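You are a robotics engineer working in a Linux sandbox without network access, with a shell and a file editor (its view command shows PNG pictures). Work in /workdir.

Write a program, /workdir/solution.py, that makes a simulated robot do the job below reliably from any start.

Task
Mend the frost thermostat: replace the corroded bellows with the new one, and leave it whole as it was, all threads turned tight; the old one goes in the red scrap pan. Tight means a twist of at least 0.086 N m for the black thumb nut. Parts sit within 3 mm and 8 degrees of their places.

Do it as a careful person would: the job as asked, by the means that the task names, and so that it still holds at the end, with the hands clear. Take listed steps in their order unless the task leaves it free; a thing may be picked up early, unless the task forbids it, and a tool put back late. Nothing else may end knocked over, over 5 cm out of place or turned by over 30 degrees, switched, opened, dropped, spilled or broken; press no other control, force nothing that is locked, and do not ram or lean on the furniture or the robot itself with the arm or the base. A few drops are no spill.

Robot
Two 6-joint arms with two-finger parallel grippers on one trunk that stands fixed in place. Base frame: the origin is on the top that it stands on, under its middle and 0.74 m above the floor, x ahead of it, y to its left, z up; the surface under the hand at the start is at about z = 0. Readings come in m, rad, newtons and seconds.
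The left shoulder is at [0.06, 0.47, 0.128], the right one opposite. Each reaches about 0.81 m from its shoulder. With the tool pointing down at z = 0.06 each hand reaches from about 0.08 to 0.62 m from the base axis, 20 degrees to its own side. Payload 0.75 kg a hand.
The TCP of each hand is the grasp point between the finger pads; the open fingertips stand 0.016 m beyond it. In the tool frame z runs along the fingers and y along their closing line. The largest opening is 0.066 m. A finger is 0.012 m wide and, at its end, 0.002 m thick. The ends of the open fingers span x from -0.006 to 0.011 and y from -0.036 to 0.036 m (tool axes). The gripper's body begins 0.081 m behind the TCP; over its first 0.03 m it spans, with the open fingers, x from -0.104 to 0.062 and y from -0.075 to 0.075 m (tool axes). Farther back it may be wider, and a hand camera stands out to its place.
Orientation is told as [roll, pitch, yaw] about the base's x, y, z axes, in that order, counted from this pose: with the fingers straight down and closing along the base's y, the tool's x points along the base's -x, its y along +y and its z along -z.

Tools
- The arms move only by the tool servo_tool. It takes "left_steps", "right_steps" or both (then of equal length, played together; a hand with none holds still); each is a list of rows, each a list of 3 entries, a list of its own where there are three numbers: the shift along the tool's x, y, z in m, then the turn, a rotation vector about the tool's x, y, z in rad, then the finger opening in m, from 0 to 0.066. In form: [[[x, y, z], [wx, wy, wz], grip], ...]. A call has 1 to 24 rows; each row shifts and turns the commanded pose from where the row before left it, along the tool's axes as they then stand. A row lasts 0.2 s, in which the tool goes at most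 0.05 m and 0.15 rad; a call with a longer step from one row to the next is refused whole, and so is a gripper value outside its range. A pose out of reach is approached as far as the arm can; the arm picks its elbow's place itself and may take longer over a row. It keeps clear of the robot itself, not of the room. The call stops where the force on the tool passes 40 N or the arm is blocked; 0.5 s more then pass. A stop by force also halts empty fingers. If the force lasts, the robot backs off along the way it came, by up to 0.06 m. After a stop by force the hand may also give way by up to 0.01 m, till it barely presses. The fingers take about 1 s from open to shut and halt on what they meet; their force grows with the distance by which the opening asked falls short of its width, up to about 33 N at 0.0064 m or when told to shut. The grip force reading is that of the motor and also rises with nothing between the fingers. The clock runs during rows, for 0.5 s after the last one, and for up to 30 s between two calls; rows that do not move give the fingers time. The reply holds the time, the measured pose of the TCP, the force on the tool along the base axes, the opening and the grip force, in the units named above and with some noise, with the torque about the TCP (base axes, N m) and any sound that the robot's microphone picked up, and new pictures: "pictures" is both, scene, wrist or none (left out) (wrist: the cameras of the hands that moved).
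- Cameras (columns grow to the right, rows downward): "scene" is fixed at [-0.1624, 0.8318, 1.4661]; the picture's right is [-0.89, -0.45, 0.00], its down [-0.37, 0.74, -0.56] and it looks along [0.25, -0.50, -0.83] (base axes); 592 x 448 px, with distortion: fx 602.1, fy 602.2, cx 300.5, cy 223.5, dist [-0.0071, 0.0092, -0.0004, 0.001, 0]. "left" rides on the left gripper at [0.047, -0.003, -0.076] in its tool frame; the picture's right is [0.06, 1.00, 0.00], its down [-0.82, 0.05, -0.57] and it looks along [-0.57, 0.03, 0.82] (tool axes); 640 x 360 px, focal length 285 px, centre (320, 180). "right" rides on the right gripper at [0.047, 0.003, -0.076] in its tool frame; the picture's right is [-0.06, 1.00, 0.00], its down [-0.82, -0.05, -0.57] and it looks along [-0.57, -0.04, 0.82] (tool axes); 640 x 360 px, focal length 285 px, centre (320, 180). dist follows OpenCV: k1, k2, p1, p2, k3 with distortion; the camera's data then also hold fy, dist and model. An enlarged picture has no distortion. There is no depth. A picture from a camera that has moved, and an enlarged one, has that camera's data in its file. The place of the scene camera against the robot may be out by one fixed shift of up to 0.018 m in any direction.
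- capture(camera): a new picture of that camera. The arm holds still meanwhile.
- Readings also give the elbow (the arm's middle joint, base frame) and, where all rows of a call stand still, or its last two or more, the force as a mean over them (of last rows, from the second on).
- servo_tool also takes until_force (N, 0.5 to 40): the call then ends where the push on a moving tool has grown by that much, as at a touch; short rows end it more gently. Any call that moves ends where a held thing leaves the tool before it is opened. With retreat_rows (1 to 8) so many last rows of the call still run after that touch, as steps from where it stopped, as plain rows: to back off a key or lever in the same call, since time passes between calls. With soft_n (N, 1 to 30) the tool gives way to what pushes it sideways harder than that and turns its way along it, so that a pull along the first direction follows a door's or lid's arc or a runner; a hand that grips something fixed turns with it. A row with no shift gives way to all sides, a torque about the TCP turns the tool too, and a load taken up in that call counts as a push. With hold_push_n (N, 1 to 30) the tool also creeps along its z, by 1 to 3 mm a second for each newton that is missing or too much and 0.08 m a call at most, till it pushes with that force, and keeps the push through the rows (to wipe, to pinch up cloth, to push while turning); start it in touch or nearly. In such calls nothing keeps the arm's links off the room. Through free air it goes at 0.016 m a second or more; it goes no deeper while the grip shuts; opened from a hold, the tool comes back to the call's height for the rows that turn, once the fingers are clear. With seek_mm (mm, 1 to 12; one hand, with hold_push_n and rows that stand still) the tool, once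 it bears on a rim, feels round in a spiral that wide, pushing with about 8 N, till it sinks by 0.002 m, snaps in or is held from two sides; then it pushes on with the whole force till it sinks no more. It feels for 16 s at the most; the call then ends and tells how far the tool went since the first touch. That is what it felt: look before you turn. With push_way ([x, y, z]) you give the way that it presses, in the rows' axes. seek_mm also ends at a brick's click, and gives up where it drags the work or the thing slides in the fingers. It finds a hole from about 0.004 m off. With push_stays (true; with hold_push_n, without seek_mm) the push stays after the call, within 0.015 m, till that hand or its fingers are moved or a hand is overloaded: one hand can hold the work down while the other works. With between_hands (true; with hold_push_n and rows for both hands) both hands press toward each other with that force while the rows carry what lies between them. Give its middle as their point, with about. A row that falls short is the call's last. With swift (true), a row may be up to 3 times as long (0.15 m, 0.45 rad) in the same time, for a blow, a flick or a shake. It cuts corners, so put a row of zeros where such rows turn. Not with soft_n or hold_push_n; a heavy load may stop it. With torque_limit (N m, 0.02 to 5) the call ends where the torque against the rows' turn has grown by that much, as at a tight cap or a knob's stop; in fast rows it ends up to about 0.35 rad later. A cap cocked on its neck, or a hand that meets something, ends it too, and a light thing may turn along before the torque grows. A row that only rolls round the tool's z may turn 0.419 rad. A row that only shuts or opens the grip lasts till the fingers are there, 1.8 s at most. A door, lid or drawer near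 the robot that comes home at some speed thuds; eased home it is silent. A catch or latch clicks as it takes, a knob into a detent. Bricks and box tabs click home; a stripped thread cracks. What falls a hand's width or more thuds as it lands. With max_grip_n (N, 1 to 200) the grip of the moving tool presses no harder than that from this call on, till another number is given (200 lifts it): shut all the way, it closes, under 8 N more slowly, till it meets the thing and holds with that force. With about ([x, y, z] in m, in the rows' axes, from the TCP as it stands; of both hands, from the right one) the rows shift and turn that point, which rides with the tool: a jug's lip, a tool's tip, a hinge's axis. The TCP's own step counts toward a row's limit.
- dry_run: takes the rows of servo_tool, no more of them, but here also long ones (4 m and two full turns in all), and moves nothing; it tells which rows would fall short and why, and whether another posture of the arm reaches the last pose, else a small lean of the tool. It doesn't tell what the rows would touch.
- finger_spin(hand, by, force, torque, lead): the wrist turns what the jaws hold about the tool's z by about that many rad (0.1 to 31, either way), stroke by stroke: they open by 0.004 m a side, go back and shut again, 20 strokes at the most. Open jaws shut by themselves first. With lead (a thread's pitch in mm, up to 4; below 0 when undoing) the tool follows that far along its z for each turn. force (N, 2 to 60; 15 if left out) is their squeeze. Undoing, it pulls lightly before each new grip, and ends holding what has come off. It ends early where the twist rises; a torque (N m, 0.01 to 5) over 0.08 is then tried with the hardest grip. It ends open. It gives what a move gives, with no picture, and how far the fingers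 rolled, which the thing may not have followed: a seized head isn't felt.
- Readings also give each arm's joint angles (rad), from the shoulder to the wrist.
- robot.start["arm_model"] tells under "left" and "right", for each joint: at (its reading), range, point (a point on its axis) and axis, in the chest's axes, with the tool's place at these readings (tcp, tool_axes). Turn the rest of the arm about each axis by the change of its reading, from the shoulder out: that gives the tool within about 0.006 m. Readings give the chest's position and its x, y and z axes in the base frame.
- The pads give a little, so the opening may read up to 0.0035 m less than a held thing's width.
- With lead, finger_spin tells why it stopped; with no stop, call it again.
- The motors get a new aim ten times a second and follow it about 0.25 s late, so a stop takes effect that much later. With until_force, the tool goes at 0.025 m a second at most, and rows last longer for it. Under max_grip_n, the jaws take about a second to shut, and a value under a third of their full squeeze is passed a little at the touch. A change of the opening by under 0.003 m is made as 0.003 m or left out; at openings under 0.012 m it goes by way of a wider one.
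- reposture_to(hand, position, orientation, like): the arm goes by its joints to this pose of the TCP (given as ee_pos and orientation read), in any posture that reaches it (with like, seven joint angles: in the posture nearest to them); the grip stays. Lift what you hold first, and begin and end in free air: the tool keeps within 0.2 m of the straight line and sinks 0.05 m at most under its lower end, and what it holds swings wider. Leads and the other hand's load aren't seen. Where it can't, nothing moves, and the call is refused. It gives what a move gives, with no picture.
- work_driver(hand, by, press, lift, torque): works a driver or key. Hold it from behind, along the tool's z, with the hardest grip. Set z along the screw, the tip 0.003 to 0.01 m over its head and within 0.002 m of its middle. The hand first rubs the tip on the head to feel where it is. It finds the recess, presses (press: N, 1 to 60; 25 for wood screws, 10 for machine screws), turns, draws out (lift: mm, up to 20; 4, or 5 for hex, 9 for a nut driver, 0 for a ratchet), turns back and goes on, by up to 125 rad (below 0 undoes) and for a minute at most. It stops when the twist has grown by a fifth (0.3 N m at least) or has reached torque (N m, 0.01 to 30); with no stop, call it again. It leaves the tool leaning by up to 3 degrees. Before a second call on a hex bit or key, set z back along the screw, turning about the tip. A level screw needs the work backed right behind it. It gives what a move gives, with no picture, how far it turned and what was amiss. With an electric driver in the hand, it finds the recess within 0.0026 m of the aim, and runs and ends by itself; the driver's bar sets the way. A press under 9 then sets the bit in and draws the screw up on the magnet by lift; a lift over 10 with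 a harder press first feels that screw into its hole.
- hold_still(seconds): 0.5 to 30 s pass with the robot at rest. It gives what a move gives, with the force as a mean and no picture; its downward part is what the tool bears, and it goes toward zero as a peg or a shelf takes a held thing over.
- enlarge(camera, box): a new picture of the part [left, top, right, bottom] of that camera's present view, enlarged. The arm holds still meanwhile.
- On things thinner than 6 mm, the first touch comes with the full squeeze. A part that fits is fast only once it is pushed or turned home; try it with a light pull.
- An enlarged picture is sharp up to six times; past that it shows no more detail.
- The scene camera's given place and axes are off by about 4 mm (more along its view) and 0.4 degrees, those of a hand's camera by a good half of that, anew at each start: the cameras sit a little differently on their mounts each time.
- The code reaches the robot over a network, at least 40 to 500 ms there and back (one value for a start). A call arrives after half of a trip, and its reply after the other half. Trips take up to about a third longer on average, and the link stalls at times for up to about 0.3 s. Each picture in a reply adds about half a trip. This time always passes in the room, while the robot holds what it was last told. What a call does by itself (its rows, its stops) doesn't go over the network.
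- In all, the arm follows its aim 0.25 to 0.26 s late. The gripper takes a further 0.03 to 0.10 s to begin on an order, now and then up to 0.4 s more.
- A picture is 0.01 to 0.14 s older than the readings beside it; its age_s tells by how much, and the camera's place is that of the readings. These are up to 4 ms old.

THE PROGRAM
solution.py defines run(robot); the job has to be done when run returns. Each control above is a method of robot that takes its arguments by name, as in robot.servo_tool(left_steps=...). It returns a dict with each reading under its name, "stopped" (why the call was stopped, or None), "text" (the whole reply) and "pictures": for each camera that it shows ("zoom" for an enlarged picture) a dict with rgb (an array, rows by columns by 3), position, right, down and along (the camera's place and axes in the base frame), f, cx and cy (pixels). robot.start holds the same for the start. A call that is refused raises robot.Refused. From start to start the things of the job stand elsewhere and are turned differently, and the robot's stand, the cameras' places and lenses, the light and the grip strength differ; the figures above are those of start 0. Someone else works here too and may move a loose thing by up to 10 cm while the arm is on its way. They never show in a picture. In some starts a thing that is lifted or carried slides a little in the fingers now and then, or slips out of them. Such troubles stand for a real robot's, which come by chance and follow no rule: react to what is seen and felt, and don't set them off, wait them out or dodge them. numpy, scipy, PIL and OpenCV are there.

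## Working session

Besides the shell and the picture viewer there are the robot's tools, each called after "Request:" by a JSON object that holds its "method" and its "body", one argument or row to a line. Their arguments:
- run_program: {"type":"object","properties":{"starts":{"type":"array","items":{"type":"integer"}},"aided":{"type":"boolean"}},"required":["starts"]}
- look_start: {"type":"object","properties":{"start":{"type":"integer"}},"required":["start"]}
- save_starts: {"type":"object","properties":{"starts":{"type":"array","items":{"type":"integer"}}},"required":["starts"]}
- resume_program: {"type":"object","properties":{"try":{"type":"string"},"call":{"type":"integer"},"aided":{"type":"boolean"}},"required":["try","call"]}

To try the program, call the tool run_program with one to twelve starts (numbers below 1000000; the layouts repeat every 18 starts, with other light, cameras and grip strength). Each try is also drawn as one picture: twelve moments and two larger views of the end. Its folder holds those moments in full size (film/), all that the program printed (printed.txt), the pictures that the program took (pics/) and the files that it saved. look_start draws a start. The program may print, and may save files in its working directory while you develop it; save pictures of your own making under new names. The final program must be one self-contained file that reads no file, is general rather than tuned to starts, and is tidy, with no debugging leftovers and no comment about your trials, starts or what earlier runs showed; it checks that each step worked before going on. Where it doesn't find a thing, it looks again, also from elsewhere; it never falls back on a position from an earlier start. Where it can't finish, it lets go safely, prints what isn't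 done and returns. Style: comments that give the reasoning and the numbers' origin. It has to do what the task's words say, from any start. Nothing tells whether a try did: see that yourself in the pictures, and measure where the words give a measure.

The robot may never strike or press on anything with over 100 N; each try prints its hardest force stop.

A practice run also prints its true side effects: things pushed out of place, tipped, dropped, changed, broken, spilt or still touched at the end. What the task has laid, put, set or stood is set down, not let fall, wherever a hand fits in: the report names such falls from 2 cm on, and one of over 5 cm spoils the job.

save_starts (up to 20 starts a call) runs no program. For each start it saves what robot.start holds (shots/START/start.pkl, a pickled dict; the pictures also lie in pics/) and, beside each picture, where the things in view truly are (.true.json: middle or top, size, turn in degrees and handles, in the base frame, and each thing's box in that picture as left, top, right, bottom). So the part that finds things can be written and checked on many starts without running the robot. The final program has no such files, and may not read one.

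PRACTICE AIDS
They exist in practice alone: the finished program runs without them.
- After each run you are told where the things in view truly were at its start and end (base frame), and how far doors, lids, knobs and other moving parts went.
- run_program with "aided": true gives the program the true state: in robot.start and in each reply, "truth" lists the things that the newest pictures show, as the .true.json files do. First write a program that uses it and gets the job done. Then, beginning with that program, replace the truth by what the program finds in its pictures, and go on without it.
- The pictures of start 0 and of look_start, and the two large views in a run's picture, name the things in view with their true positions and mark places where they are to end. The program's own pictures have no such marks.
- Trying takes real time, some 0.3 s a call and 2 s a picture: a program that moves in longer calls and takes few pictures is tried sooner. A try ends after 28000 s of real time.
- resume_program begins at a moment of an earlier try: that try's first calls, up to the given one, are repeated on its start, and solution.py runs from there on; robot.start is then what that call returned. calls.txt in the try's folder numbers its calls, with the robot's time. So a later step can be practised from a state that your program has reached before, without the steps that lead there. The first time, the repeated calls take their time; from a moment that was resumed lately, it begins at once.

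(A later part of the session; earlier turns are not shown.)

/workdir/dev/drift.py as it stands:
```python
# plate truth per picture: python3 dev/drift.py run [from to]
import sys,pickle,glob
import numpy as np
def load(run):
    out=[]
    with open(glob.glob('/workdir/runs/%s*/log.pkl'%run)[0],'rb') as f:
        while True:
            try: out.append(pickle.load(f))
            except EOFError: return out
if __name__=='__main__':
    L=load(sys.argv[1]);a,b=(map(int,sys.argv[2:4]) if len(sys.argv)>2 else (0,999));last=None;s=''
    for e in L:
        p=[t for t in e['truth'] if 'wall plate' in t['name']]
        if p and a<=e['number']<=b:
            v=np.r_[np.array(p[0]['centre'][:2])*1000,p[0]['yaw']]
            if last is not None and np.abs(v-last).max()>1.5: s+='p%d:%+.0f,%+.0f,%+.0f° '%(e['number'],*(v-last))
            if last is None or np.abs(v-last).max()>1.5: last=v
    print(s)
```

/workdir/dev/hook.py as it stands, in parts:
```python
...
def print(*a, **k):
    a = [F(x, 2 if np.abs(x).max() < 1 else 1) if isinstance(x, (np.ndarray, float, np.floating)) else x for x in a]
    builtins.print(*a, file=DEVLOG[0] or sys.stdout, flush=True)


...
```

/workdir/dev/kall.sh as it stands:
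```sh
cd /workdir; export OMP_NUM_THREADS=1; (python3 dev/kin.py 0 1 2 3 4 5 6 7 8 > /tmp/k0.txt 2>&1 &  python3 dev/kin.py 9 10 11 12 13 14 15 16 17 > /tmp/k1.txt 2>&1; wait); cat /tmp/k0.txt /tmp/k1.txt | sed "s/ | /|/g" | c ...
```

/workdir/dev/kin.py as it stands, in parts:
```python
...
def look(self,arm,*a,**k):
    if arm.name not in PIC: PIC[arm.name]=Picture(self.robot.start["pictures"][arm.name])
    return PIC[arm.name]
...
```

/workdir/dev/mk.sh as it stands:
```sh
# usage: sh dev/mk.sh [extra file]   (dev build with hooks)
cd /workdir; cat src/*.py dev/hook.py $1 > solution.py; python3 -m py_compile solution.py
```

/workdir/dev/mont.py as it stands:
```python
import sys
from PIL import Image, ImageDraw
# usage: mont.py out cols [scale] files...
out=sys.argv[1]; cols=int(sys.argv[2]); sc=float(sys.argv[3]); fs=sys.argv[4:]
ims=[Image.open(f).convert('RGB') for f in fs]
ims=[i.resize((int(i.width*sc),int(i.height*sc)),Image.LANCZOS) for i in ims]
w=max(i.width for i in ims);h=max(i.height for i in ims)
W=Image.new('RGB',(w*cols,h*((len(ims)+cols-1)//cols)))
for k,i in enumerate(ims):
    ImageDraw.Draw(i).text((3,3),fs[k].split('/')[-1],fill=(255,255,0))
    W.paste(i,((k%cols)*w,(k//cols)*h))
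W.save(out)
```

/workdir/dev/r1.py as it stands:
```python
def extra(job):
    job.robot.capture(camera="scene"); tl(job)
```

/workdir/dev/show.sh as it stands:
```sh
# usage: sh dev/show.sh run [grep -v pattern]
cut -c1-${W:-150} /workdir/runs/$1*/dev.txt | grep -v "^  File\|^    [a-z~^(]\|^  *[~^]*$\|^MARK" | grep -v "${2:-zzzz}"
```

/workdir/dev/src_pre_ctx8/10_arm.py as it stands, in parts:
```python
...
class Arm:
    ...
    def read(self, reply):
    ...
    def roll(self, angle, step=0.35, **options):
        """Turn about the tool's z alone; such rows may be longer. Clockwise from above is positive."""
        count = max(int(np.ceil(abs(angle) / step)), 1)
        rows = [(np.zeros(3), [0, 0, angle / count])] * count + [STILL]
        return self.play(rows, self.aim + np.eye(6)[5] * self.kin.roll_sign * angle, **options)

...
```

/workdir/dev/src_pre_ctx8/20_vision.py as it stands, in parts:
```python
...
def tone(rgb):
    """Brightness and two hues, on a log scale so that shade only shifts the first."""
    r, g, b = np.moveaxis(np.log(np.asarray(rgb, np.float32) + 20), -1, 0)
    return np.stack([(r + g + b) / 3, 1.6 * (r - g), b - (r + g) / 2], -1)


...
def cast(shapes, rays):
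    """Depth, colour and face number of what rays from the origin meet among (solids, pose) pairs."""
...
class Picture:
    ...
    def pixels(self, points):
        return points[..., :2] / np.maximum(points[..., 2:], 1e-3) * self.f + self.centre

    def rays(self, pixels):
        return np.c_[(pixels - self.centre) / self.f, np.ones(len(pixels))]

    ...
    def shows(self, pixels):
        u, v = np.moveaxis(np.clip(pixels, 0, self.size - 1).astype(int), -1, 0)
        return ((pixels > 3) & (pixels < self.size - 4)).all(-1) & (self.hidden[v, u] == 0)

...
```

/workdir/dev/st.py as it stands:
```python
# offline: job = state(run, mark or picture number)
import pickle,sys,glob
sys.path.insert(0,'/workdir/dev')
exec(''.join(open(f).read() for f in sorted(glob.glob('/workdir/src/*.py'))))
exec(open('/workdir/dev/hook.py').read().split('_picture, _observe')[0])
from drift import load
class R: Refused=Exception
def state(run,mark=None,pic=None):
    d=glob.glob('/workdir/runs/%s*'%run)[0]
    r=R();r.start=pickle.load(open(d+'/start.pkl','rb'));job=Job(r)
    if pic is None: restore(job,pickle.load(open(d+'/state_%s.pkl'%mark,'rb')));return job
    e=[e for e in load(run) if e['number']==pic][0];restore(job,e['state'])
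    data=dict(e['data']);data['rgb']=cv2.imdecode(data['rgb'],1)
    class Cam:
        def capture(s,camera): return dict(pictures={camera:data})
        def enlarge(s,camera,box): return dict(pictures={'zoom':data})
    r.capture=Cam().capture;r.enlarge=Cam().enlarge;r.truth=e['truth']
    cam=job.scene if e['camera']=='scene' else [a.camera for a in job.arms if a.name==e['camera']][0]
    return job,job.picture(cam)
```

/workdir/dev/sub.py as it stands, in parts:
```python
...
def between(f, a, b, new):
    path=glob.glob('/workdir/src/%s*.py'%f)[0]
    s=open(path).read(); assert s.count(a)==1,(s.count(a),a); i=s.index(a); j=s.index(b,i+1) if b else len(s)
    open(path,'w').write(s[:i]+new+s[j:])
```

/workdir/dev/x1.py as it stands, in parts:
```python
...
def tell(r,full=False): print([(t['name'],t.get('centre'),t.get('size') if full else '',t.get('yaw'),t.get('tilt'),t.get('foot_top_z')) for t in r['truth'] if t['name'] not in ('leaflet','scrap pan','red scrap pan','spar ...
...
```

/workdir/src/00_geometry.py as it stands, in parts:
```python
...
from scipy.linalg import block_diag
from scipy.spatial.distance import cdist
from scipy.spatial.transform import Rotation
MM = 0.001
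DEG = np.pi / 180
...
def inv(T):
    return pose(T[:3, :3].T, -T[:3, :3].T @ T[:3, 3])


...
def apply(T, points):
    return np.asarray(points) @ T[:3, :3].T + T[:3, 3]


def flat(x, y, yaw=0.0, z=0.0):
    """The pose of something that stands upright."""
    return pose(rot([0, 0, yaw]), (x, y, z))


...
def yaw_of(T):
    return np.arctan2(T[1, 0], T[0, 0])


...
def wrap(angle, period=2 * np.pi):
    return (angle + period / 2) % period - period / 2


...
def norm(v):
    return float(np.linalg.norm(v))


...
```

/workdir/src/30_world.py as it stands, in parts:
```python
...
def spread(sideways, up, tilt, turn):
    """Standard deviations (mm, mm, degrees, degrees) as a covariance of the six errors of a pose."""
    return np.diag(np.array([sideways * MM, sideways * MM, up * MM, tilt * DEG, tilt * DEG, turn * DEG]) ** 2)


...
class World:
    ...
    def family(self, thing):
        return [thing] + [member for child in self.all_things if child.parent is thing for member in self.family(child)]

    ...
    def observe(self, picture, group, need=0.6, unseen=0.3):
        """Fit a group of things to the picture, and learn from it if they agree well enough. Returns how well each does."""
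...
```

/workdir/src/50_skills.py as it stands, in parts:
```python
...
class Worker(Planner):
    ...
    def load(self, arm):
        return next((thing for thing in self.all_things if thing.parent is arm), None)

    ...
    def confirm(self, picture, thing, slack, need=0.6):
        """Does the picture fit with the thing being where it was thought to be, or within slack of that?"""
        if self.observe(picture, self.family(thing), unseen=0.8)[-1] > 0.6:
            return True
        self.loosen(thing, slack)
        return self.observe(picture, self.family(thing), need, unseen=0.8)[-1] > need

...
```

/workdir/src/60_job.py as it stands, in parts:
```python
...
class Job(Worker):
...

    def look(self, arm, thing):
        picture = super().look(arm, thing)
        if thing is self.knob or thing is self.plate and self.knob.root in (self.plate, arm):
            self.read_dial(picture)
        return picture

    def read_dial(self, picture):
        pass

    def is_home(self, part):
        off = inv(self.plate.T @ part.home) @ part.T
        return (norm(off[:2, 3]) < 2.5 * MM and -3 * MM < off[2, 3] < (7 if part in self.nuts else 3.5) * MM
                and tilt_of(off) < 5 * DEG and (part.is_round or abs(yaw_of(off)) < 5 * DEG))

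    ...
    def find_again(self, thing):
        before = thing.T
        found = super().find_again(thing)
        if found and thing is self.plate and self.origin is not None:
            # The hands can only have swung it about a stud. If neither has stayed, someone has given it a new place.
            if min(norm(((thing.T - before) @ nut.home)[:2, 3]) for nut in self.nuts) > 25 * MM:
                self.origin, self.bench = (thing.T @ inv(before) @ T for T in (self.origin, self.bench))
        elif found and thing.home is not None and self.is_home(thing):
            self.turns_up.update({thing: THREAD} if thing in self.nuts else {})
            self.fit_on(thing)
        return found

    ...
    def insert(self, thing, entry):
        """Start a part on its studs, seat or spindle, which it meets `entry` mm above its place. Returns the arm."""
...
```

```bash
cd /workdir; sh dev/kall.sh
```

```text
0 25s kR(7) x38 t30/24|PkL87|bL(7) x-14 t30/30|PcL150|nL321|PtL75|nR321|PtR75|PbR150|FcR t0|FnL t0|FbR t0|FtL t0|nL321|FtR t0|nR321|FcR t0|FkL t0
1 18s kR(6) x38 t30/24|PkL85|bR(6) x26 t30/45|PcR95|nR321|PtR75|nR321|PtR67|PbR121|FcR t0|FnR t12|FbR t0|FtR t0|nR321|FtR t0|nR321|FcR t0|FkR t0
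2 20s kR(10) x36 t45/46|PkL85|bR(10) x36 t45/45|PcR121|nL321|PtL67|nL321|PtL81|PbL136|FcR t12|FnL t0|FbL t0|FtL t0|nL321|FtL t0|nL321|FcL t0|FkL t12
3 20s kR(6) x38 t30/24|PkL90|bR(6) x38 t30/30|PcR91|nL321|PtL75|nR321|PtR54|PbR101|FcR t0|FnL t0|FbR t0|FtL t0|nL321|FtR t0|nR321|FcL t15|FkR t12
4 22s kR(7) x38 t30/24|PkL91|bR(6) x26 t30/45|PcR181|nL321|PtL67|nL321|PtL67|PbL108|FcL t12|FnL t0|FbL t12|FtL t0|nL321|FtL t0|nL321|FcL t0|FkL t0
5 21s kL(6) x-26 t30/24|PkR90|bL(6) x-14 t30/30|PcL91|nL321|PtL81|nR321|PtR60|PbR121|FcR t0|FnL t0|FbR t0|FtL t0|nL321|FtR t0|nR321|FcR t15|FkR t12
6 24s kL(6) x38 t30/24|PkR87|bR(6) x-14 t30/30|PcR129|nR321|PtR75|nL321|PtL54|PbL106|FcL t0|FnR t12|FbL t0|FtR t0|nR321|FtL t0|nL321|FcL t0|FkR t0
7 18s kR(6) x38 t30/24|PkL87|bR(6) x26 t30/45|PcR135|nR321|PtR76|nR321|PtR54|PbR181|FcR t0|FnR t0|FbR t0|FtR t0|nR321|FtR t0|nR321|FcR t0|FkR t12
8 17s kL(6) x-26 t30/24|PkR90|bL(5) x-14 t30/30|PcL121|nL321|PtL76|nR321|PtR60|PbL134|FcR t12|FnL t12|FbL t12|FtL t0|nL321|FtR t0|nR321|FcL t15|FkR t12
9 23s kL(7) x38 t30/24|PkR87|bL(8) x38 t30/30|PcL121|nR321|PtR75|nL321|PtL76|PbL142|FcL t0|FnR t12|FbR t0|FtR t0|nR321|FtR t0|nR321|FcL t0|FkR t0
10 44s inf|kR(8) x38 t30/24|kR(8) x38 t30/24|inf|inf|inf|kR(8) x38 t30/24|SLIDE True|kR(8) x38 t30/24|PkL124|bR(8) x38 t30/30|PcR151|nL321|PtL87|nR321|PtR138|PbL168|FcR t0|FnL t12|FbL t0|FtL t0|nL321|FtR t0|nR321|FcR t0|FkL t0|SLIDE True
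11 18s kL(6) x-26 t30/24|PkR85|bL(6) x-14 t30/30|PcL87|nR321|PtR67|nR321|PtR54|PbR124|FcR t0|FnL t12|FbR t0|FtR t0|nR321|FtR t0|nR321|FcR t0|FkR t0
12 24s kL(6) x-26 t30/24|PkR108|bL(6) x-14 t30/30|PcL129|nL321|PtL76|nR321|PtR67|PbL151|FcR t0|FnL t12|FbL t0|FtL t0|nL321|FtR t0|nR321|FcL t15|FkR t0
13 19s kR(6) x38 t30/24|PkL90|bR(6) x38 t30/30|PcR135|nR321|PtR67|nR321|PtR64|PbR117|FcR t12|FnL t12|FbR t0|FtR t0|nR321|FtR t0|nR321|FcR t0|FkR t0
14 19s kL(6) x-26 t30/24|PkR87|bL(6) x-14 t30/30|PcL87|nL321|PtL75|nL321|PtL54|PbL120|FcR t12|FnL t12|FbL t12|FtL t0|nL321|FtL t0|nL321|FcL t0|FkL t0
15 23s kL(6) x-26 t30/24|PkR87|bL(6) x-14 t30/30|PcL96|nR321|PtR75|nR321|PtR54|PbR121|FcR t0|FnL t0|FbR t0|FtR t0|nR321|FtR t0|nR321|FcR t0|FkR t0
16 17s kR(7) x38 t30/24|PkL96|bL(6) x-14 t30/30|PcL121|nR321|PtR75|nR321|PtR60|PbR87|FcR t0|FnL t24|FbR t0|FtR t0|nR321|FtR t0|nR321|FcR t15|FkR t0
17 29s kR(6) x-26 t30/24|PkL114|bR(6) x-26 t30/30|PcR109|nR321|PtR75|nL217|PtL81|PbR142|FcL t0|FnR t12|FbL t0|FtR t0|nR321|FtR t0|nR208|FcR t0|FkL t0
```

```bash
cd /workdir; cat > dev/dial1.py <<'E'
exec(open('/workdir/dev/st.py').read())
rows=[]
for run,pics in (('052_start0',(5,6,7,9,10,13,14,15,114,115,116,117,118,119)),('052_start1',(5,7,9,13,14,110,111,112,113,114))):
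  for n in pics:
    job,p=state(run,pic=n); k=job.knob
    job.observe(p,job.family(k.root if k.root not in job.arms else k),0.4)
    t=[t for t in job.robot.truth if 'knob' in t['name']][0]
    T=k.T@flat(0,0,t['yaw']*DEG-yaw_of(k.T))
    a=np.arange(720)*DEG/2; C=inv(p.camera.T)
    prof=[(r,2.2) for r in np.arange(22.5,15,-.4)]+[(r,19) for r in np.arange(15.3,0,-1)]
    pts=np.array([np.c_[r*np.cos(a),r*np.sin(a),z+0*a] for r,z in prof])*MM
    at=p.pixels(apply(C@T,pts)).astype(np.float32)
    im=cv2.remap(p.rgb,at,None,cv2.INTER_CUBIC)
    im=np.ascontiguousarray(np.vstack([im,np.zeros((2,720,3),np.uint8)]))
    im=cv2.resize(im,None,fx=1.6,fy=1.2)
    cv2.putText(im,'%s %d'%(run[-1],n),(2,40),0,.4,(255,255,0));rows.append(im)
cv2.imwrite('/tmp/dial.png',np.vstack(rows)[...,::-1])
E
OMP_NUM_THREADS=1 python3 dev/dial1.py; python3 dev/mont.py /tmp/m.png 3 0.5 runs/052_start0/v_006_*.jpg runs/052_start0/v_013_*.jpg runs/052_start0/v_014_*.jpg runs/052_start0/v_115_*.jpg runs/052_start0/v_116_*.jpg runs/052_start0/v_118_*.jpg
```

```text
(no output)
```

View /tmp/dial.png

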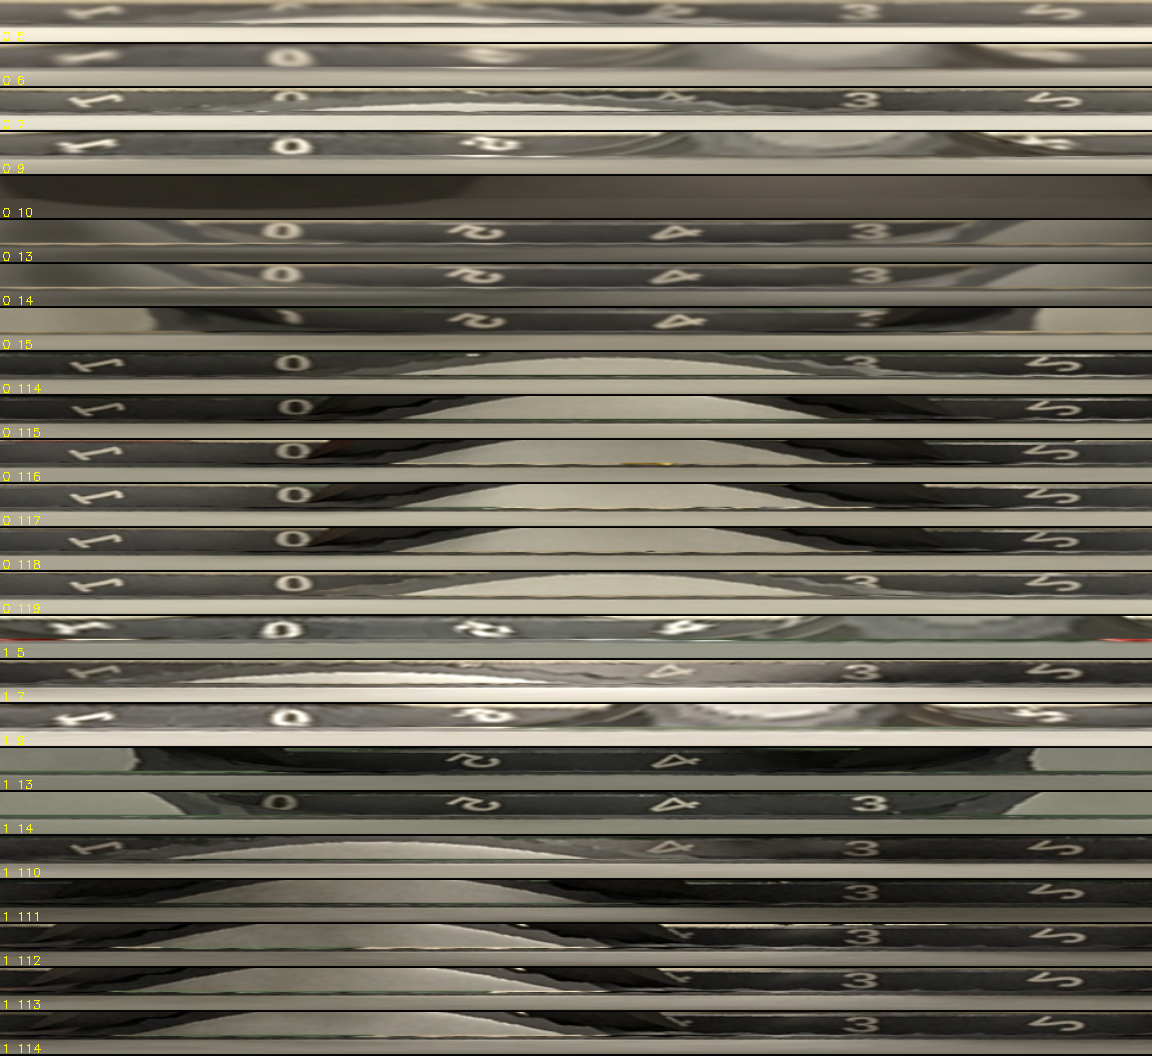

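View /tmp/m.png

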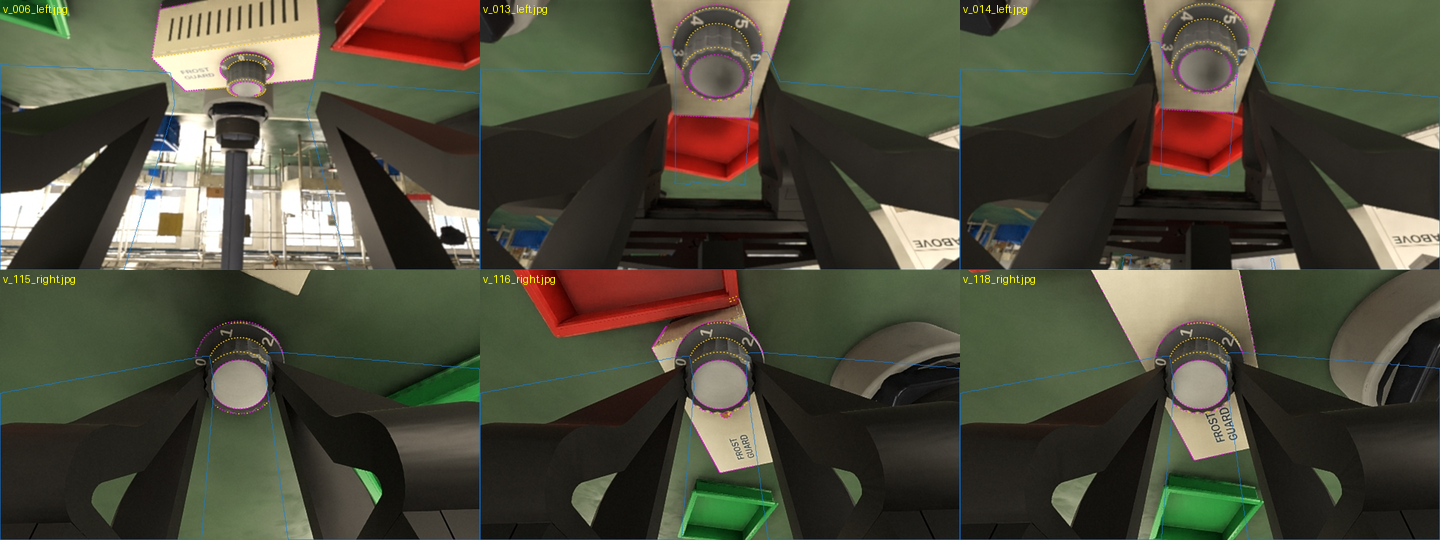

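```bash
cd /workdir; cat > src/45_dial.py <<'E'


# ---------------------------------------------------------------- the knob's setting

class Dial:
    """The figures on the knob's skirt, unrolled to a row for each radius and a column for each degree.

    The knob fits on any way round and turns a little in each grip; the figures tell how far it has turned.
    """

    SKIRT = np.array([[(radius * np.cos(turn), radius * np.sin(turn), 2.2) for turn in np.arange(360) * DEG]
                      for radius in np.linspace(16.5, 21, 10)]) * MM

    def __init__(self):
        self.total, self.weight = np.zeros((2, *self.SKIRT.shape[:2]))

    def unroll(self, picture, knob, things):
        """How much lighter than its surroundings each point of the skirt is, and how many pixels a mm shows there."""
        C = inv(picture.camera.T)
        seen = apply(C @ knob.T, self.SKIRT)
        at = picture.pixels(seen)
        depth = cast([(thing.solids, C @ thing.T) for thing in things], picture.rays(at.reshape(-1, 2)))[0].reshape(at.shape[:2])
        visible = minimum_filter(picture.shows(at) & (depth > seen[..., 2] - 1 * MM) & (seen[..., 2] > 0), (3, 9), mode=("nearest", "wrap"))
        light = cv2.remap(picture.tone[..., 0], np.float32(at), None, cv2.INTER_LINEAR)
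        return white_tophat(light, (1, 29), mode="wrap"), visible * picture.f * MM / np.linalg.norm(seen, axis=-1)

    def learn(self, *view):
        marks, sharpness = self.unroll(*view)
        self.total, self.weight = self.total + marks * sharpness ** 3, self.weight + sharpness ** 3

    def read(self, *view):
        """By what angle the knob is turned from how it was thought to be; 0 if the picture does not tell."""
        marks, sharpness = self.unroll(*view)
        known, turns, fits = self.total / (self.weight + 1e-9), np.arange(-180, 180), []
        for turn in turns:
            both = (sharpness > 1) & (np.roll(self.weight, turn, 1) > 0)
            a, b = marks[both], np.roll(known, turn, 1)[both]
            # Few points can agree by chance, and a small turn is likelier than a large one.
            fits.append(np.corrcoef(a, b)[0, 1] * len(a) / (len(a) + 100) - 0.12 * min(abs(turn) / 40, 1) if len(a) > 300 else 0)
        print("   dial", turns[np.argmax(fits)], "%.2f" % max(fits), "%.2f" % max(f for f, t in zip(fits, turns) if abs(wrap(t - turns[np.argmax(fits)], 360)) > 15), int((sharpness > 1).sum()))  # DEV
        return turns[np.argmax(fits)] * DEG if max(fits) > 0.45 else 0.0
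E
python3 - <<'E'
import sys; sys.path.insert(0,'/workdir/dev'); from sub import *
sub('00','from scipy.spatial.distance','from scipy.ndimage import minimum_filter, white_tophat\nfrom scipy.spatial.distance')
between('60','    def look(self, arm, thing):','    def is_home(','''    def look(self, arm, thing):
        """Any look that has the knob in it also serves to learn its setting, or later to read it."""
        picture, knob = super().look(arm, thing), self.knob
        if knob.root is thing.root and self.cover.parent is self.plate and not self.snapped and knob.parent is self.plate:
            self.dial.learn(picture, knob, self.things)
        elif knob.root in (knob is thing and knob, arm):
            knob.local = knob.local @ flat(0, 0, self.dial.read(picture, knob, self.things))
        return picture

''')
between('60','        if knob.root is thing.root and self.cover','        return picture','''        if knob.parent is thing.root is self.plate and not self.snapped:
            self.dial.learn(picture, knob, self.things)
        elif knob.parent is arm or knob.parent is None and thing is knob:
            knob.local = knob.local @ flat(0, 0, self.dial.read(picture, knob, self.things))
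''')
E
cat > dev/dial2.py <<'E'
exec(open('/workdir/dev/st.py').read())
for run in ('052_start0','052_start1','052_start3'):
  dial=Dial(); first=True
  for e in load(run):
    n=e['number']; par=e['state']['nodes'][9][0]
    if e['camera']=='scene' or n<4 or 17<n<108: continue
    job,p=state(run,pic=n); k=job.knob; arm=p.camera.parent
    ok=job.confirm(p,k if k.root in job.arms else k.root,spread(6,0,0,5),0.5)
    t=[t for t in job.robot.truth if 'knob' in t['name']]
    if par==5 and n<20: dial.learn(p,k,job.things); continue
    if not t: continue
    builtins.print(run[-1],n,par,ok,'true off %.0f'%(wrap(t[0]['yaw']*DEG-yaw_of(k.T))/DEG),end='')
    dial.read(p,k,job.things)
    if par in (0,1) and first:
        first=False;k.local=k.local@flat(0,0,2.0);dial.read(p,k,job.things)
  cv2.imwrite('/tmp/ref%s.png'%run[-1],cv2.resize(np.clip(dial.total/(dial.weight+1e-9)*300,0,255),None,fx=3,fy=4))
E
OMP_NUM_THREADS=1 python3 dev/dial2.py
```

```text
0 15 0 True true off -1   dial 0 0.89 0.55 1411
   dial -115 0.77 0.60 1409
0 16 None True true off -1   dial 0 0.91 0.57 2119
0 17 None True true off -1   dial 0 0.84 0.58 1613
0 108 None True true off -1   dial -180 0.00 0.00 181
0 109 None True true off -1   dial -180 0.00 0.00 43
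0 110 None True true off -1   dial -180 0.00 0.00 0
0 111 None True true off -1   dial -180 0.00 0.00 0
0 112 None True true off -1   dial -180 0.00 0.00 0
0 113 None True true off -1   dial -2 0.80 0.66 1205
0 114 None True true off -1   dial 0 0.78 0.58 2058
0 115 1 True true off -1   dial 0 0.83 0.51 1256
0 116 1 True true off -0   dial 0 0.85 0.53 1260
0 117 1 True true off -1   dial 0 0.85 0.52 1259
0 118 1 True true off -0   dial 0 0.85 0.52 1258
0 119 5 True true off -1   dial -1 0.78 0.57 2049
1 13 0 True true off 2   dial 1 0.85 0.49 1328
   dial -113 0.74 0.55 1325
1 14 None True true off 2   dial 1 0.89 0.46 2142
1 15 None True true off 2   dial -1 0.82 0.59 890
1 16 None True true off 2   dial -180 0.00 0.00 0
1 17 None True true off 2   dial -180 0.00 0.00 0
1 108 None True true off 2   dial 3 0.77 0.50 974
1 109 None True true off 2   dial 2 0.66 0.57 1451
1 110 None True true off 2   dial 1 0.60 0.53 2036
1 111 1 True true off 2   dial 1 0.67 0.55 1197
1 112 1 True true off 8   dial 8 0.63 0.53 1200
1 113 1 True true off 9   dial 8 0.65 0.55 1198
1 114 1 True true off 9   dial 8 0.65 0.56 1199
1 115 5 True true off 9   dial -169 0.57 0.54 2052
3 16 0 True true off 1   dial 0 0.89 0.53 1551
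   dial -114 0.76 0.54 1552
3 17 None True true off 0   dial 0 0.90 0.44 2122[ WARN:0@4.284] global loadsave.cpp:1063 imwrite_ Unsupported depth image for selected encoder is fallbacked to CV_8U.
```

```bash
cd /workdir; python3 - <<'E'
import sys; sys.path.insert(0,'/workdir/dev'); from sub import *
sub('45','''*self.SKIRT.shape[:2]))
''','''*self.SKIRT.shape[:2]))
        self.reach = 29      # degrees; under half the figures' spacing, as long as the knob has not been lost
''')
sub('45','np.arange(-180, 180), []','np.arange(-self.reach, self.reach), []')
sub('45','- 0.12 * min(abs(turn) / 40, 1)','- 0.06 * min(abs(turn) / 40, 1)')
sub('60','''        found = super().find_again(thing)
''','''        found = super().find_again(thing)
        self.dial.reach = 180 if thing is self.knob else self.dial.reach
''')
E
sh dev/mk.sh dev/r1.py
```

```text
(no output)
```

Request:
{"method": "run_program", "body": {
  "starts": [3,10,13],
  "aided": true
}}

```text
start 3: the program ran to its end; ended at 1306 s after 702 calls; force stops 0; side effects: none; picture: runs/053_start3/film.png
truly, at the start (base frame, m): thermostat wall plate middle [0.317, 0.005, 0.025], turned -64.0 degrees; new bellows middle [0.353, 0.205, 0.015], turned -57.0 degrees; vented cover middle [0.317, 0.005, 0.034], turned -64.0 degrees; temperature knob middle [0.321, -0.002, 0.067], turned -64.0 degrees; red scrap pan top [0.29, -0.32, 0.004], turned -90.0 degrees; scrap pan middle [0.29, -0.32, 0.015], turned -90.0 degrees; spares tray middle [0.353, 0.205, 0.012], turned -57.0 degrees; leaflet middle [0.643, 0.056, 0.133], turned -91.0 degrees
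truly, at the end (base frame, m): thermostat wall plate middle [0.319, 0.007, 0.025], turned -67.0 degrees; new bellows middle [0.322, 0.0, 0.022], turned -63.0 degrees; switch bridge middle [0.322, 0.0, 0.05], turned -67.0 degrees; vented cover middle [0.319, 0.007, 0.034], turned -66.0 degrees; temperature knob middle [0.322, 0.0, 0.067], turned -66.0 degrees; corroded bellows middle [0.288, -0.319, 0.015], turned -91.0 degrees; red scrap pan top [0.29, -0.32, 0.004], turned -90.0 degrees; scrap pan middle [0.29, -0.32, 0.015], turned -90.0 degrees; spares tray middle [0.353, 0.205, 0.012], turned -57.0 degrees

start 10: the program ran to its end; ended at 1575 s after 748 calls; force stops 0; side effects: none; picture: runs/053_start10/film.png
truly, at the start (base frame, m): thermostat wall plate middle [0.093, 0.049, 0.025], turned -87.0 degrees; new bellows middle [-0.006, 0.287, 0.015], turned -57.0 degrees; vented cover middle [0.093, 0.049, 0.034], turned -87.0 degrees; temperature knob middle [0.093, 0.042, 0.067], turned -87.0 degrees; red scrap pan top [0.04, -0.27, 0.004], turned -90.0 degrees; leaflet middle [0.32, 0.082, 0.133], turned -74.0 degrees; scrap pan middle [0.04, -0.27, 0.015], turned -90.0 degrees
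truly, at the end (base frame, m): thermostat wall plate middle [0.095, 0.051, 0.025], turned -86.0 degrees; new bellows middle [0.095, 0.043, 0.022], turned -23.0 degrees; vented cover middle [0.095, 0.051, 0.034], turned -86.0 degrees; temperature knob middle [0.095, 0.043, 0.067], turned -86.0 degrees; corroded bellows middle [0.034, -0.267, 0.015], turned -62.0 degrees; red scrap pan top [0.04, -0.27, 0.004], turned -90.0 degrees; scrap pan middle [0.04, -0.27, 0.015], turned -90.0 degrees; leaflet middle [0.32, 0.082, 0.133], turned -74.0 degrees; spares tray middle [-0.006, 0.287, 0.012], turned -57.0 degrees

start 13: the program ran to its end; ended at 679 s after 321 calls; force stops 0; side effects: fr base is still touched; picture: runs/053_start13/film.png
truly, at the start (base frame, m): thermostat wall plate middle [0.26, -0.099, 0.025], turned -76.0 degrees; new bellows middle [0.159, 0.18, 0.015], turned -76.0 degrees; vented cover middle [0.26, -0.099, 0.034], turned -76.0 degrees; temperature knob middle [0.262, -0.107, 0.067], turned -76.0 degrees; red scrap pan top [0.24, -0.32, 0.004], turned -90.0 degrees; scrap pan middle [0.24, -0.32, 0.015], turned -90.0 degrees; leaflet middle [0.477, -0.041, 0.133], turned -85.0 degrees
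truly, at the end (base frame, m): 
EXC <run_path>.Trouble: the thermostat is not where it was
```

```bash
cd /workdir; cp -r src dev/src_053; W=170 sh dev/show.sh 053_start13 "^  p[0-9]*.* 0\.[789][0-9] \|^  p[0-9]*.* 1\.00 \|hover\|come_down" | tail -90
```

```text
STEP 0 find the things real 0
STEP 1 see them from close by real 21
STEP 2 take off the knob real 85
   shut cover 0.0550
   shut knob 0.0310
   [47] servo_tool None | heard: pop
   pull 6 -5.1,12.0,-8.1 5.8,4.1,18.7 3.7 0.03 0.06
   dial 0 0.89 -0.17 1400
     lower -> 2.1,0.4,0.6 -0.33,-0.48,0.12 F 0.7,-2.4,10.6
   dial 0 0.89 -0.24 2139
STEP 3 take off the cover real 243
   shut cover 0.0551
   shut bridge 0.0046
   [77] servo_tool None | heard: pop
   pull 6 -2.0,-7.7,-9.7 2.3,-7.8,16.3 1.9 0.06 0.00
     lower -> -0.1,-1.8,0.4 -0.16,0.22,0.52 F -0.7,1.0,8.0
STEP 4 undo one nut real 414
   shut thumb nut 0.0139
   stroke 0.12 0.2,0.3,19.1 -0.08,0.01,-0.04 0.9,0.2,19.9 0.0139 strayed -1.4,-3.7 0.58
   shut thumb nut 0.0138
   stroke 1.02 3.2,5.9,12.8 -0.23,0.00,-0.03 -0.2,0.1,19.9 0.0138 strayed -2.7,-4.1 0.56
   shut thumb nut 0.0138
   stroke 1.90 -2.7,-5.9,11.9 -0.02,-0.08,-0.01 -0.2,0.0,20.1 0.0138 strayed -2.8,-4.2 0.19
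   shut thumb nut 0.0138
   stroke 2.78 -0.7,-5.3,9.1 0.12,-0.04,-0.04 0.1,0.3,20.1 0.0138 strayed -3.0,-4.0 -0.52
   shut thumb nut 0.0138
   stroke 3.65 -4.4,-7.1,9.3 0.12,-0.08,-0.02 -0.1,0.3,20.5 0.0138 strayed -2.6,-4.0 -0.47
   shut thumb nut 0.0138
   stroke 4.53 -4.5,-8.2,8.0 0.23,-0.13,-0.01 -0.4,0.3,19.8 0.0138 strayed -2.1,-4.1 -0.48
   shut thumb nut 0.0138
   stroke 5.41 -0.2,-3.3,13.9 -0.19,0.08,-0.05 0.1,0.1,20.0 0.0138 strayed -1.7,-3.6 -0.26
   shut thumb nut 0.0138
   stroke 5.61 1.7,3.1,15.9 -0.07,0.06,-0.05 0.2,0.8,19.7 0.0138 strayed -1.2,-3.1 0.37
   shut thumb nut 0.0138
   stroke 6.40 0.2,1.4,12.6 -0.22,0.07,-0.06 -0.5,0.3,20.3 0.0138 strayed -1.7,-3.0 -0.41
   lift 0.86 0.83 2.6 10.9
   shut thumb nut 0.0000
   TROUBLE the thermostat is not where it was
   shut thumb nut 0.0035
   TROUBLE the thermostat is not where it was
  p48 c216 r thermo FAIL 0.11 n=235 d=-0.0,-0.0,-0.0 0.0 e 5,-2,6 3
   shut thumb nut 0.0000
   TROUBLE the thermostat is not where it was
  p53 c235 r thermo FAIL 0.19 n=213 d=0.0,0.0,-0.0 0.0 e 6,-1,6 3
   shut thumb nut 0.0000
   TROUBLE the thermostat is not where it was
  p58 c253 r thermo FAIL 0.10 n=402 d=0.0,0.0,0.0 0.0 e 3,1,6 1
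   shut thumb nut 0.0000
   TROUBLE the thermostat is not where it was
  p63 c271 r thermo FAIL 0.23 n=263 d=0.0,-0.0,-0.0 0.0 e 3,2,6 1
   shut thumb nut 0.0000
   TROUBLE the thermostat is not where it was
  p68 c290 r thermo FAIL 0.11 n=239 d=0.0,0.0,-0.0 0.0 e 3,1,6 1
   shut thumb nut 0.0000
   TROUBLE the thermostat is not where it was
  p73 c306 r thermo FAIL 0.22 n=359 d=-0.0,0.0,0.0 0.0 e 3,1,6 1
   shut thumb nut 0.0000
   TROUBLE the thermostat is not where it was
Traceback (most recent call last):
<run_path>.Trouble: the thermostat is not where it was

END calls 321 pictures 77 real 1126
```

View /workdir/runs/053_start13/film.png

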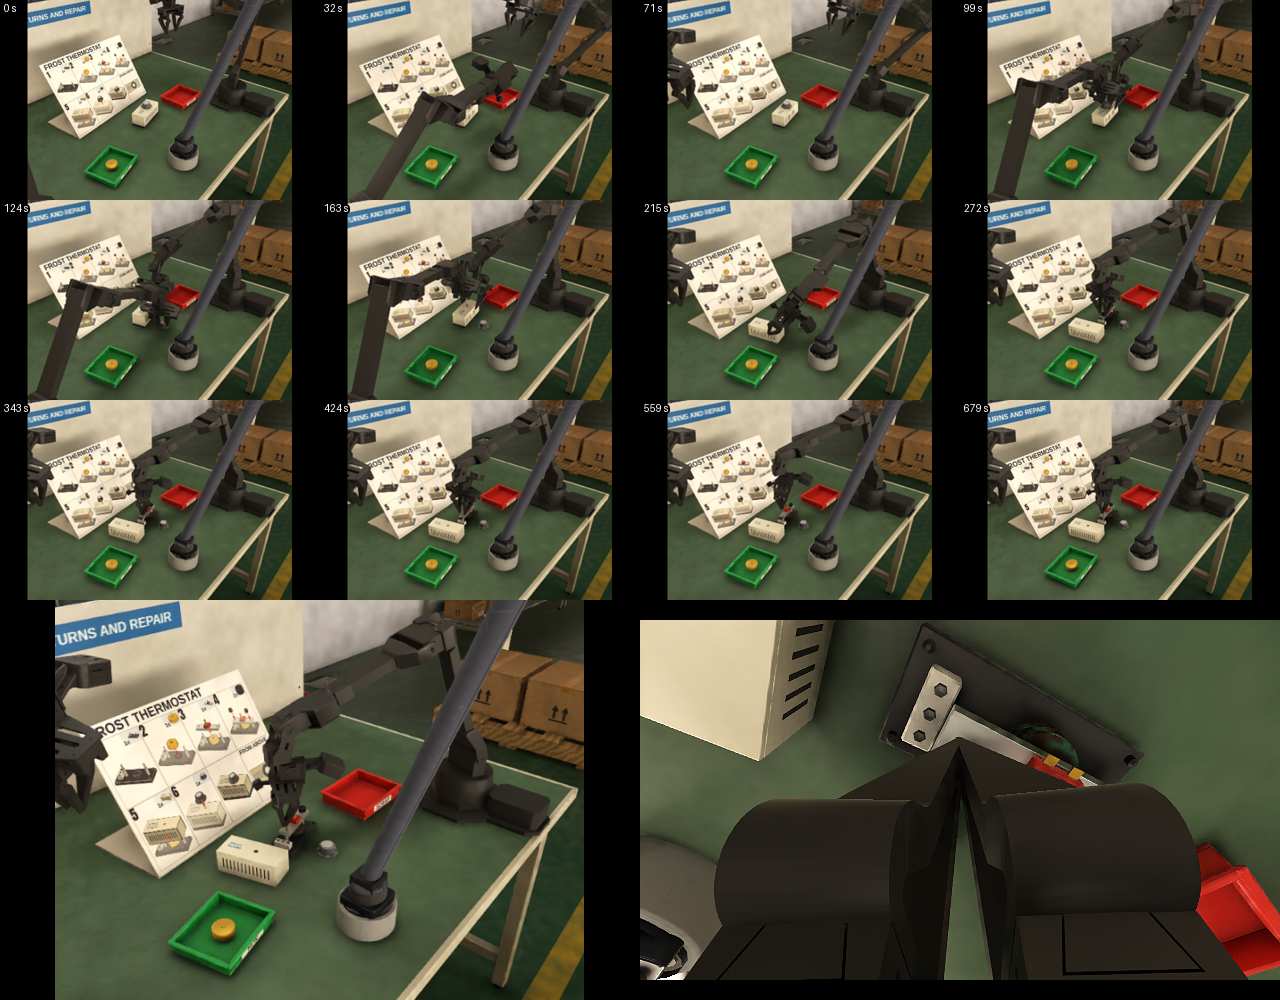

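```bash
cd /workdir; W=170 sh dev/show.sh 053_start13 | grep -A22 "stroke 5.61"; grep -h "lift" runs/053_start3/dev.txt runs/053_start10/dev.txt runs/052*/dev.txt; python3 - <<'E'
import sys; sys.path.insert(0,'/workdir/dev')
from drift import load
for e in load('053_start13'):
    if 36<=e['number']<=50: print(e['number'],e['call'],[(t['name'].split()[-1],[round(c*1000) for c in t['centre']],t['yaw'],t.get('tilt')) for t in e['truth'] if 'nut' in t['name'] or 'plate' in t['name']])
E
python3 dev/mont.py /tmp/m.png 3 0.55 runs/053_start13/v_03[89]*.jpg runs/053_start13/v_04[0-3]*.jpg
```

```text
   stroke 5.61 1.7,3.1,15.9 -0.07,0.06,-0.05 0.2,0.8,19.7 0.0138 strayed -1.2,-3.1 0.37
  p40 c176 r thermo 0.97 n=461 d=-0.7,0.7,-0.2 0.4 e 3,-2,-0 0
   shut thumb nut 0.0138
  p41 c182 r thermo 0.92 n=241 d=-0.2,-0.2,-0.2 0.4 e 4,-2,-0 -1
   stroke 6.40 0.2,1.4,12.6 -0.22,0.07,-0.06 -0.5,0.3,20.3 0.0138 strayed -1.7,-3.0 -0.41
  p42 c186 r thermo 0.85 n=190 d=1.0,0.8,-1.4 3.2 e 5,-2,9 -0
   lift 0.86 0.83 2.6 10.9
  p43 c193 r thermo 0.85 n=434 d=0.8,-0.5,0.6 0.5 e 4,-2,0 -1
   shut thumb nut 0.0000
   TROUBLE the thermostat is not where it was
  p44 c201 r thermo 0.80 n=408 d=0.3,1.8,-0.1 0.5 e 3,-2,-0 -1
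  p45 c202 r thermo 0.81 n=549 d=0.3,-0.1,-0.4 0.2 e 3,-3,-0 -1
  p46 c204 r thermo 0.86 n=432 d=0.5,0.1,-0.0 0.4 e 3,-2,-0 -0
   hover -0.3,-1.4,1.5 -0.66,0.12,0.56 0.4,-1.8,-0.1,0.2,0.3,0.1
  p47 c207 r thermo 0.78 n=304 d=-0.4,0.1,0.0 0.2 e 3,-2,-0 -1
   hover -0.0,1.1,-2.9 0.42,-0.04,-0.11 0.4,-1.6,0.5,0.5,-0.8,0.1
   shut thumb nut 0.0035
   TROUBLE the thermostat is not where it was
  p48 c216 r thermo FAIL 0.11 n=235 d=-0.0,-0.0,-0.0 0.0 e 5,-2,6 3
  p49 c219 r thermo 0.90 n=374 d=1.5,-0.9,-0.2 0.7 e 3,-3,0 -1
  p50 c220 r thermo 0.90 n=732 d=-0.0,0.1,-0.4 0.4 e 3,-2,-0 -1
  p51 c222 r thermo 0.90 n=391 d=0.1,0.0,0.5 0.1 e 3,-2,0 -1
   hover -1.3,-3.8,-2.7 -1.1,0.6,-0.1 0.3,-1.7,0.1,0.3,0.1,0.0
   lift 0.54 0.94 10.2 10.5
   lift 0.40 0.89 8.6 8.9
   lift 0.53 0.93 12.0 12.4
   lift 0.52 0.90 10.0 10.1
   lift 0.37 0.91 12.4 12.4
   lift 0.30 0.85 11.7 12.4
   lift 0.90 0.95 1.1 5.4
   lift 0.81 0.86 0.18 5.3
   lift 0.56 0.94 12.0 11.7
   lift 0.27 0.89 14.2 14.3
   lift 0.92 0.65 0.00 9.5
   lift 0.83 0.61 -0.96 8.9
   lift 0.47 0.94 11.1 11.4
   lift 0.26 0.77 9.6 10.2
   lift 0.84 0.59 0.27 8.5
36 152 [('plate', [256, -99, 25], -75.0, 0), ('nut', [248, -70, 50], 114.0, 0), ('nut', [268, -143, 46], -75.0, 0)]
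37 160 [('plate', [256, -99, 25], -75.0, 0), ('nut', [248, -70, 50], 69.0, 0)]
38 164 [('plate', [257, -98, 25], -75.0, 0), ('nut', [249, -69, 50], 69.0, 0), ('nut', [269, -143, 46], -75.0, 0)]
39 172 [('plate', [256, -98, 24], -75.0, 0), ('nut', [248, -69, 50], 143.0, 0)]
40 176 [('plate', [257, -98, 25], -75.0, 0), ('nut', [249, -69, 50], 143.0, 0), ('nut', [269, -142, 46], -74.0, 0)]
41 182 [('plate', [256, -98, 25], -74.0, 0), ('nut', [248, -69, 51], 68.0, 1)]
42 186 [('plate', [256, -99, 25], -74.0, 0), ('nut', [249, -69, 62], 68.0, 1)]
43 193 [('plate', [256, -99, 25], -74.0, 0), ('nut', [250, -68, 55], 68.0, 1)]
44 201 [('plate', [256, -99, 25], -74.0, 0), ('nut', [269, -143, 46], -74.0, 0)]
45 202 [('plate', [256, -99, 25], -74.0, 0), ('nut', [269, -143, 46], -74.0, 0)]
46 204 [('plate', [256, -99, 25], -74.0, 0), ('nut', [269, -143, 46], -74.0, 0)]
47 207 [('plate', [256, -99, 25], -74.0, 0), ('nut', [269, -143, 46], -74.0, 0)]
48 216 [('plate', [256, -99, 25], -74.0, 0), ('nut', [269, -143, 46], -74.0, 0)]
49 219 [('plate', [256, -99, 25], -74.0, 0), ('nut', [269, -143, 46], -74.0, 0)]
50 220 [('plate', [256, -99, 25], -74.0, 0), ('nut', [269, -143, 46], -74.0, 0)]
```

View /tmp/m.png

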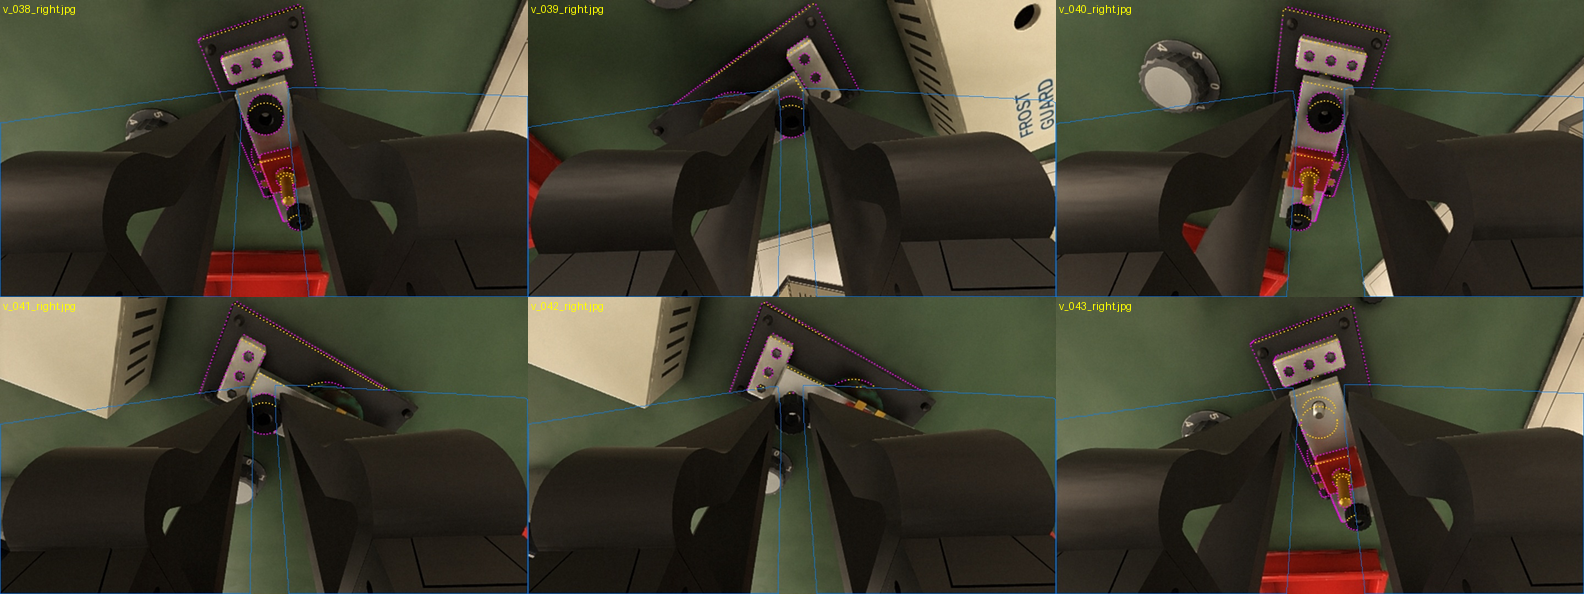

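```bash
cd /workdir; sed -n 184,202p runs/053_start13/calls.txt | tr '\n' ';'; ls runs/053_start13/ | grep -v "^v_\|^state" ; ls runs/053_start13/film; cat runs/053_start13/printed.txt | head; python3 - <<'E'
import sys; sys.path.insert(0,'/workdir/dev')
from drift import load
import cv2
for e in load('053_start13'):
    if e['number'] in (43,): print([t for t in e['truth'] if 'nut' in t['name']])
    if e['number']>43 and len([t for t in e['truth'] if 'nut' in t['name']])>1: print(e['number'],[t['centre'] for t in e['truth'] if 'nut' in t['name']])
E
python3 dev/mont.py /tmp/m.png 2 0.8 runs/053_start13/v_04[3-6]*.jpg
```

```text
184 404.4 s servo_tool;185 406.1 s servo_tool;186 406.3 s capture;187 408.4 s servo_tool;188 410.1 s servo_tool;189 411.8 s servo_tool;190 414.1 s servo_tool;191 416.8 s servo_tool;192 420.5 s servo_tool;193 420.6 s capture;194 422.5 s servo_tool;195 424.2 s servo_tool;196 425.9 s servo_tool;197 427.6 s servo_tool;198 429.8 s hold_still;199 431.6 s servo_tool;200 434.9 s servo_tool;201 435.1 s capture;202 436.0 s enlarge;calls.txt
dev.txt
film
film.png
log.pkl
pics
printed.txt
solution.py
start.pkl
00_0s.png
01_32s.png
02_71s.png
03_99s.png
04_124s.png
05_163s.png
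06_215s.png
07_272s.png
08_343s.png
09_424s.png
10_559s.png
11_679s.png
EXC <run_path>.Trouble: the thermostat is not where it was
[{'name': 'black thumb nut', 'centre': [0.25, -0.068, 0.055], 'size': [0.016, 0.016, 0.01], 'yaw': 68.0, 'tilt': 1, 'foot_top_z': [0.05, 0.061]}]
```

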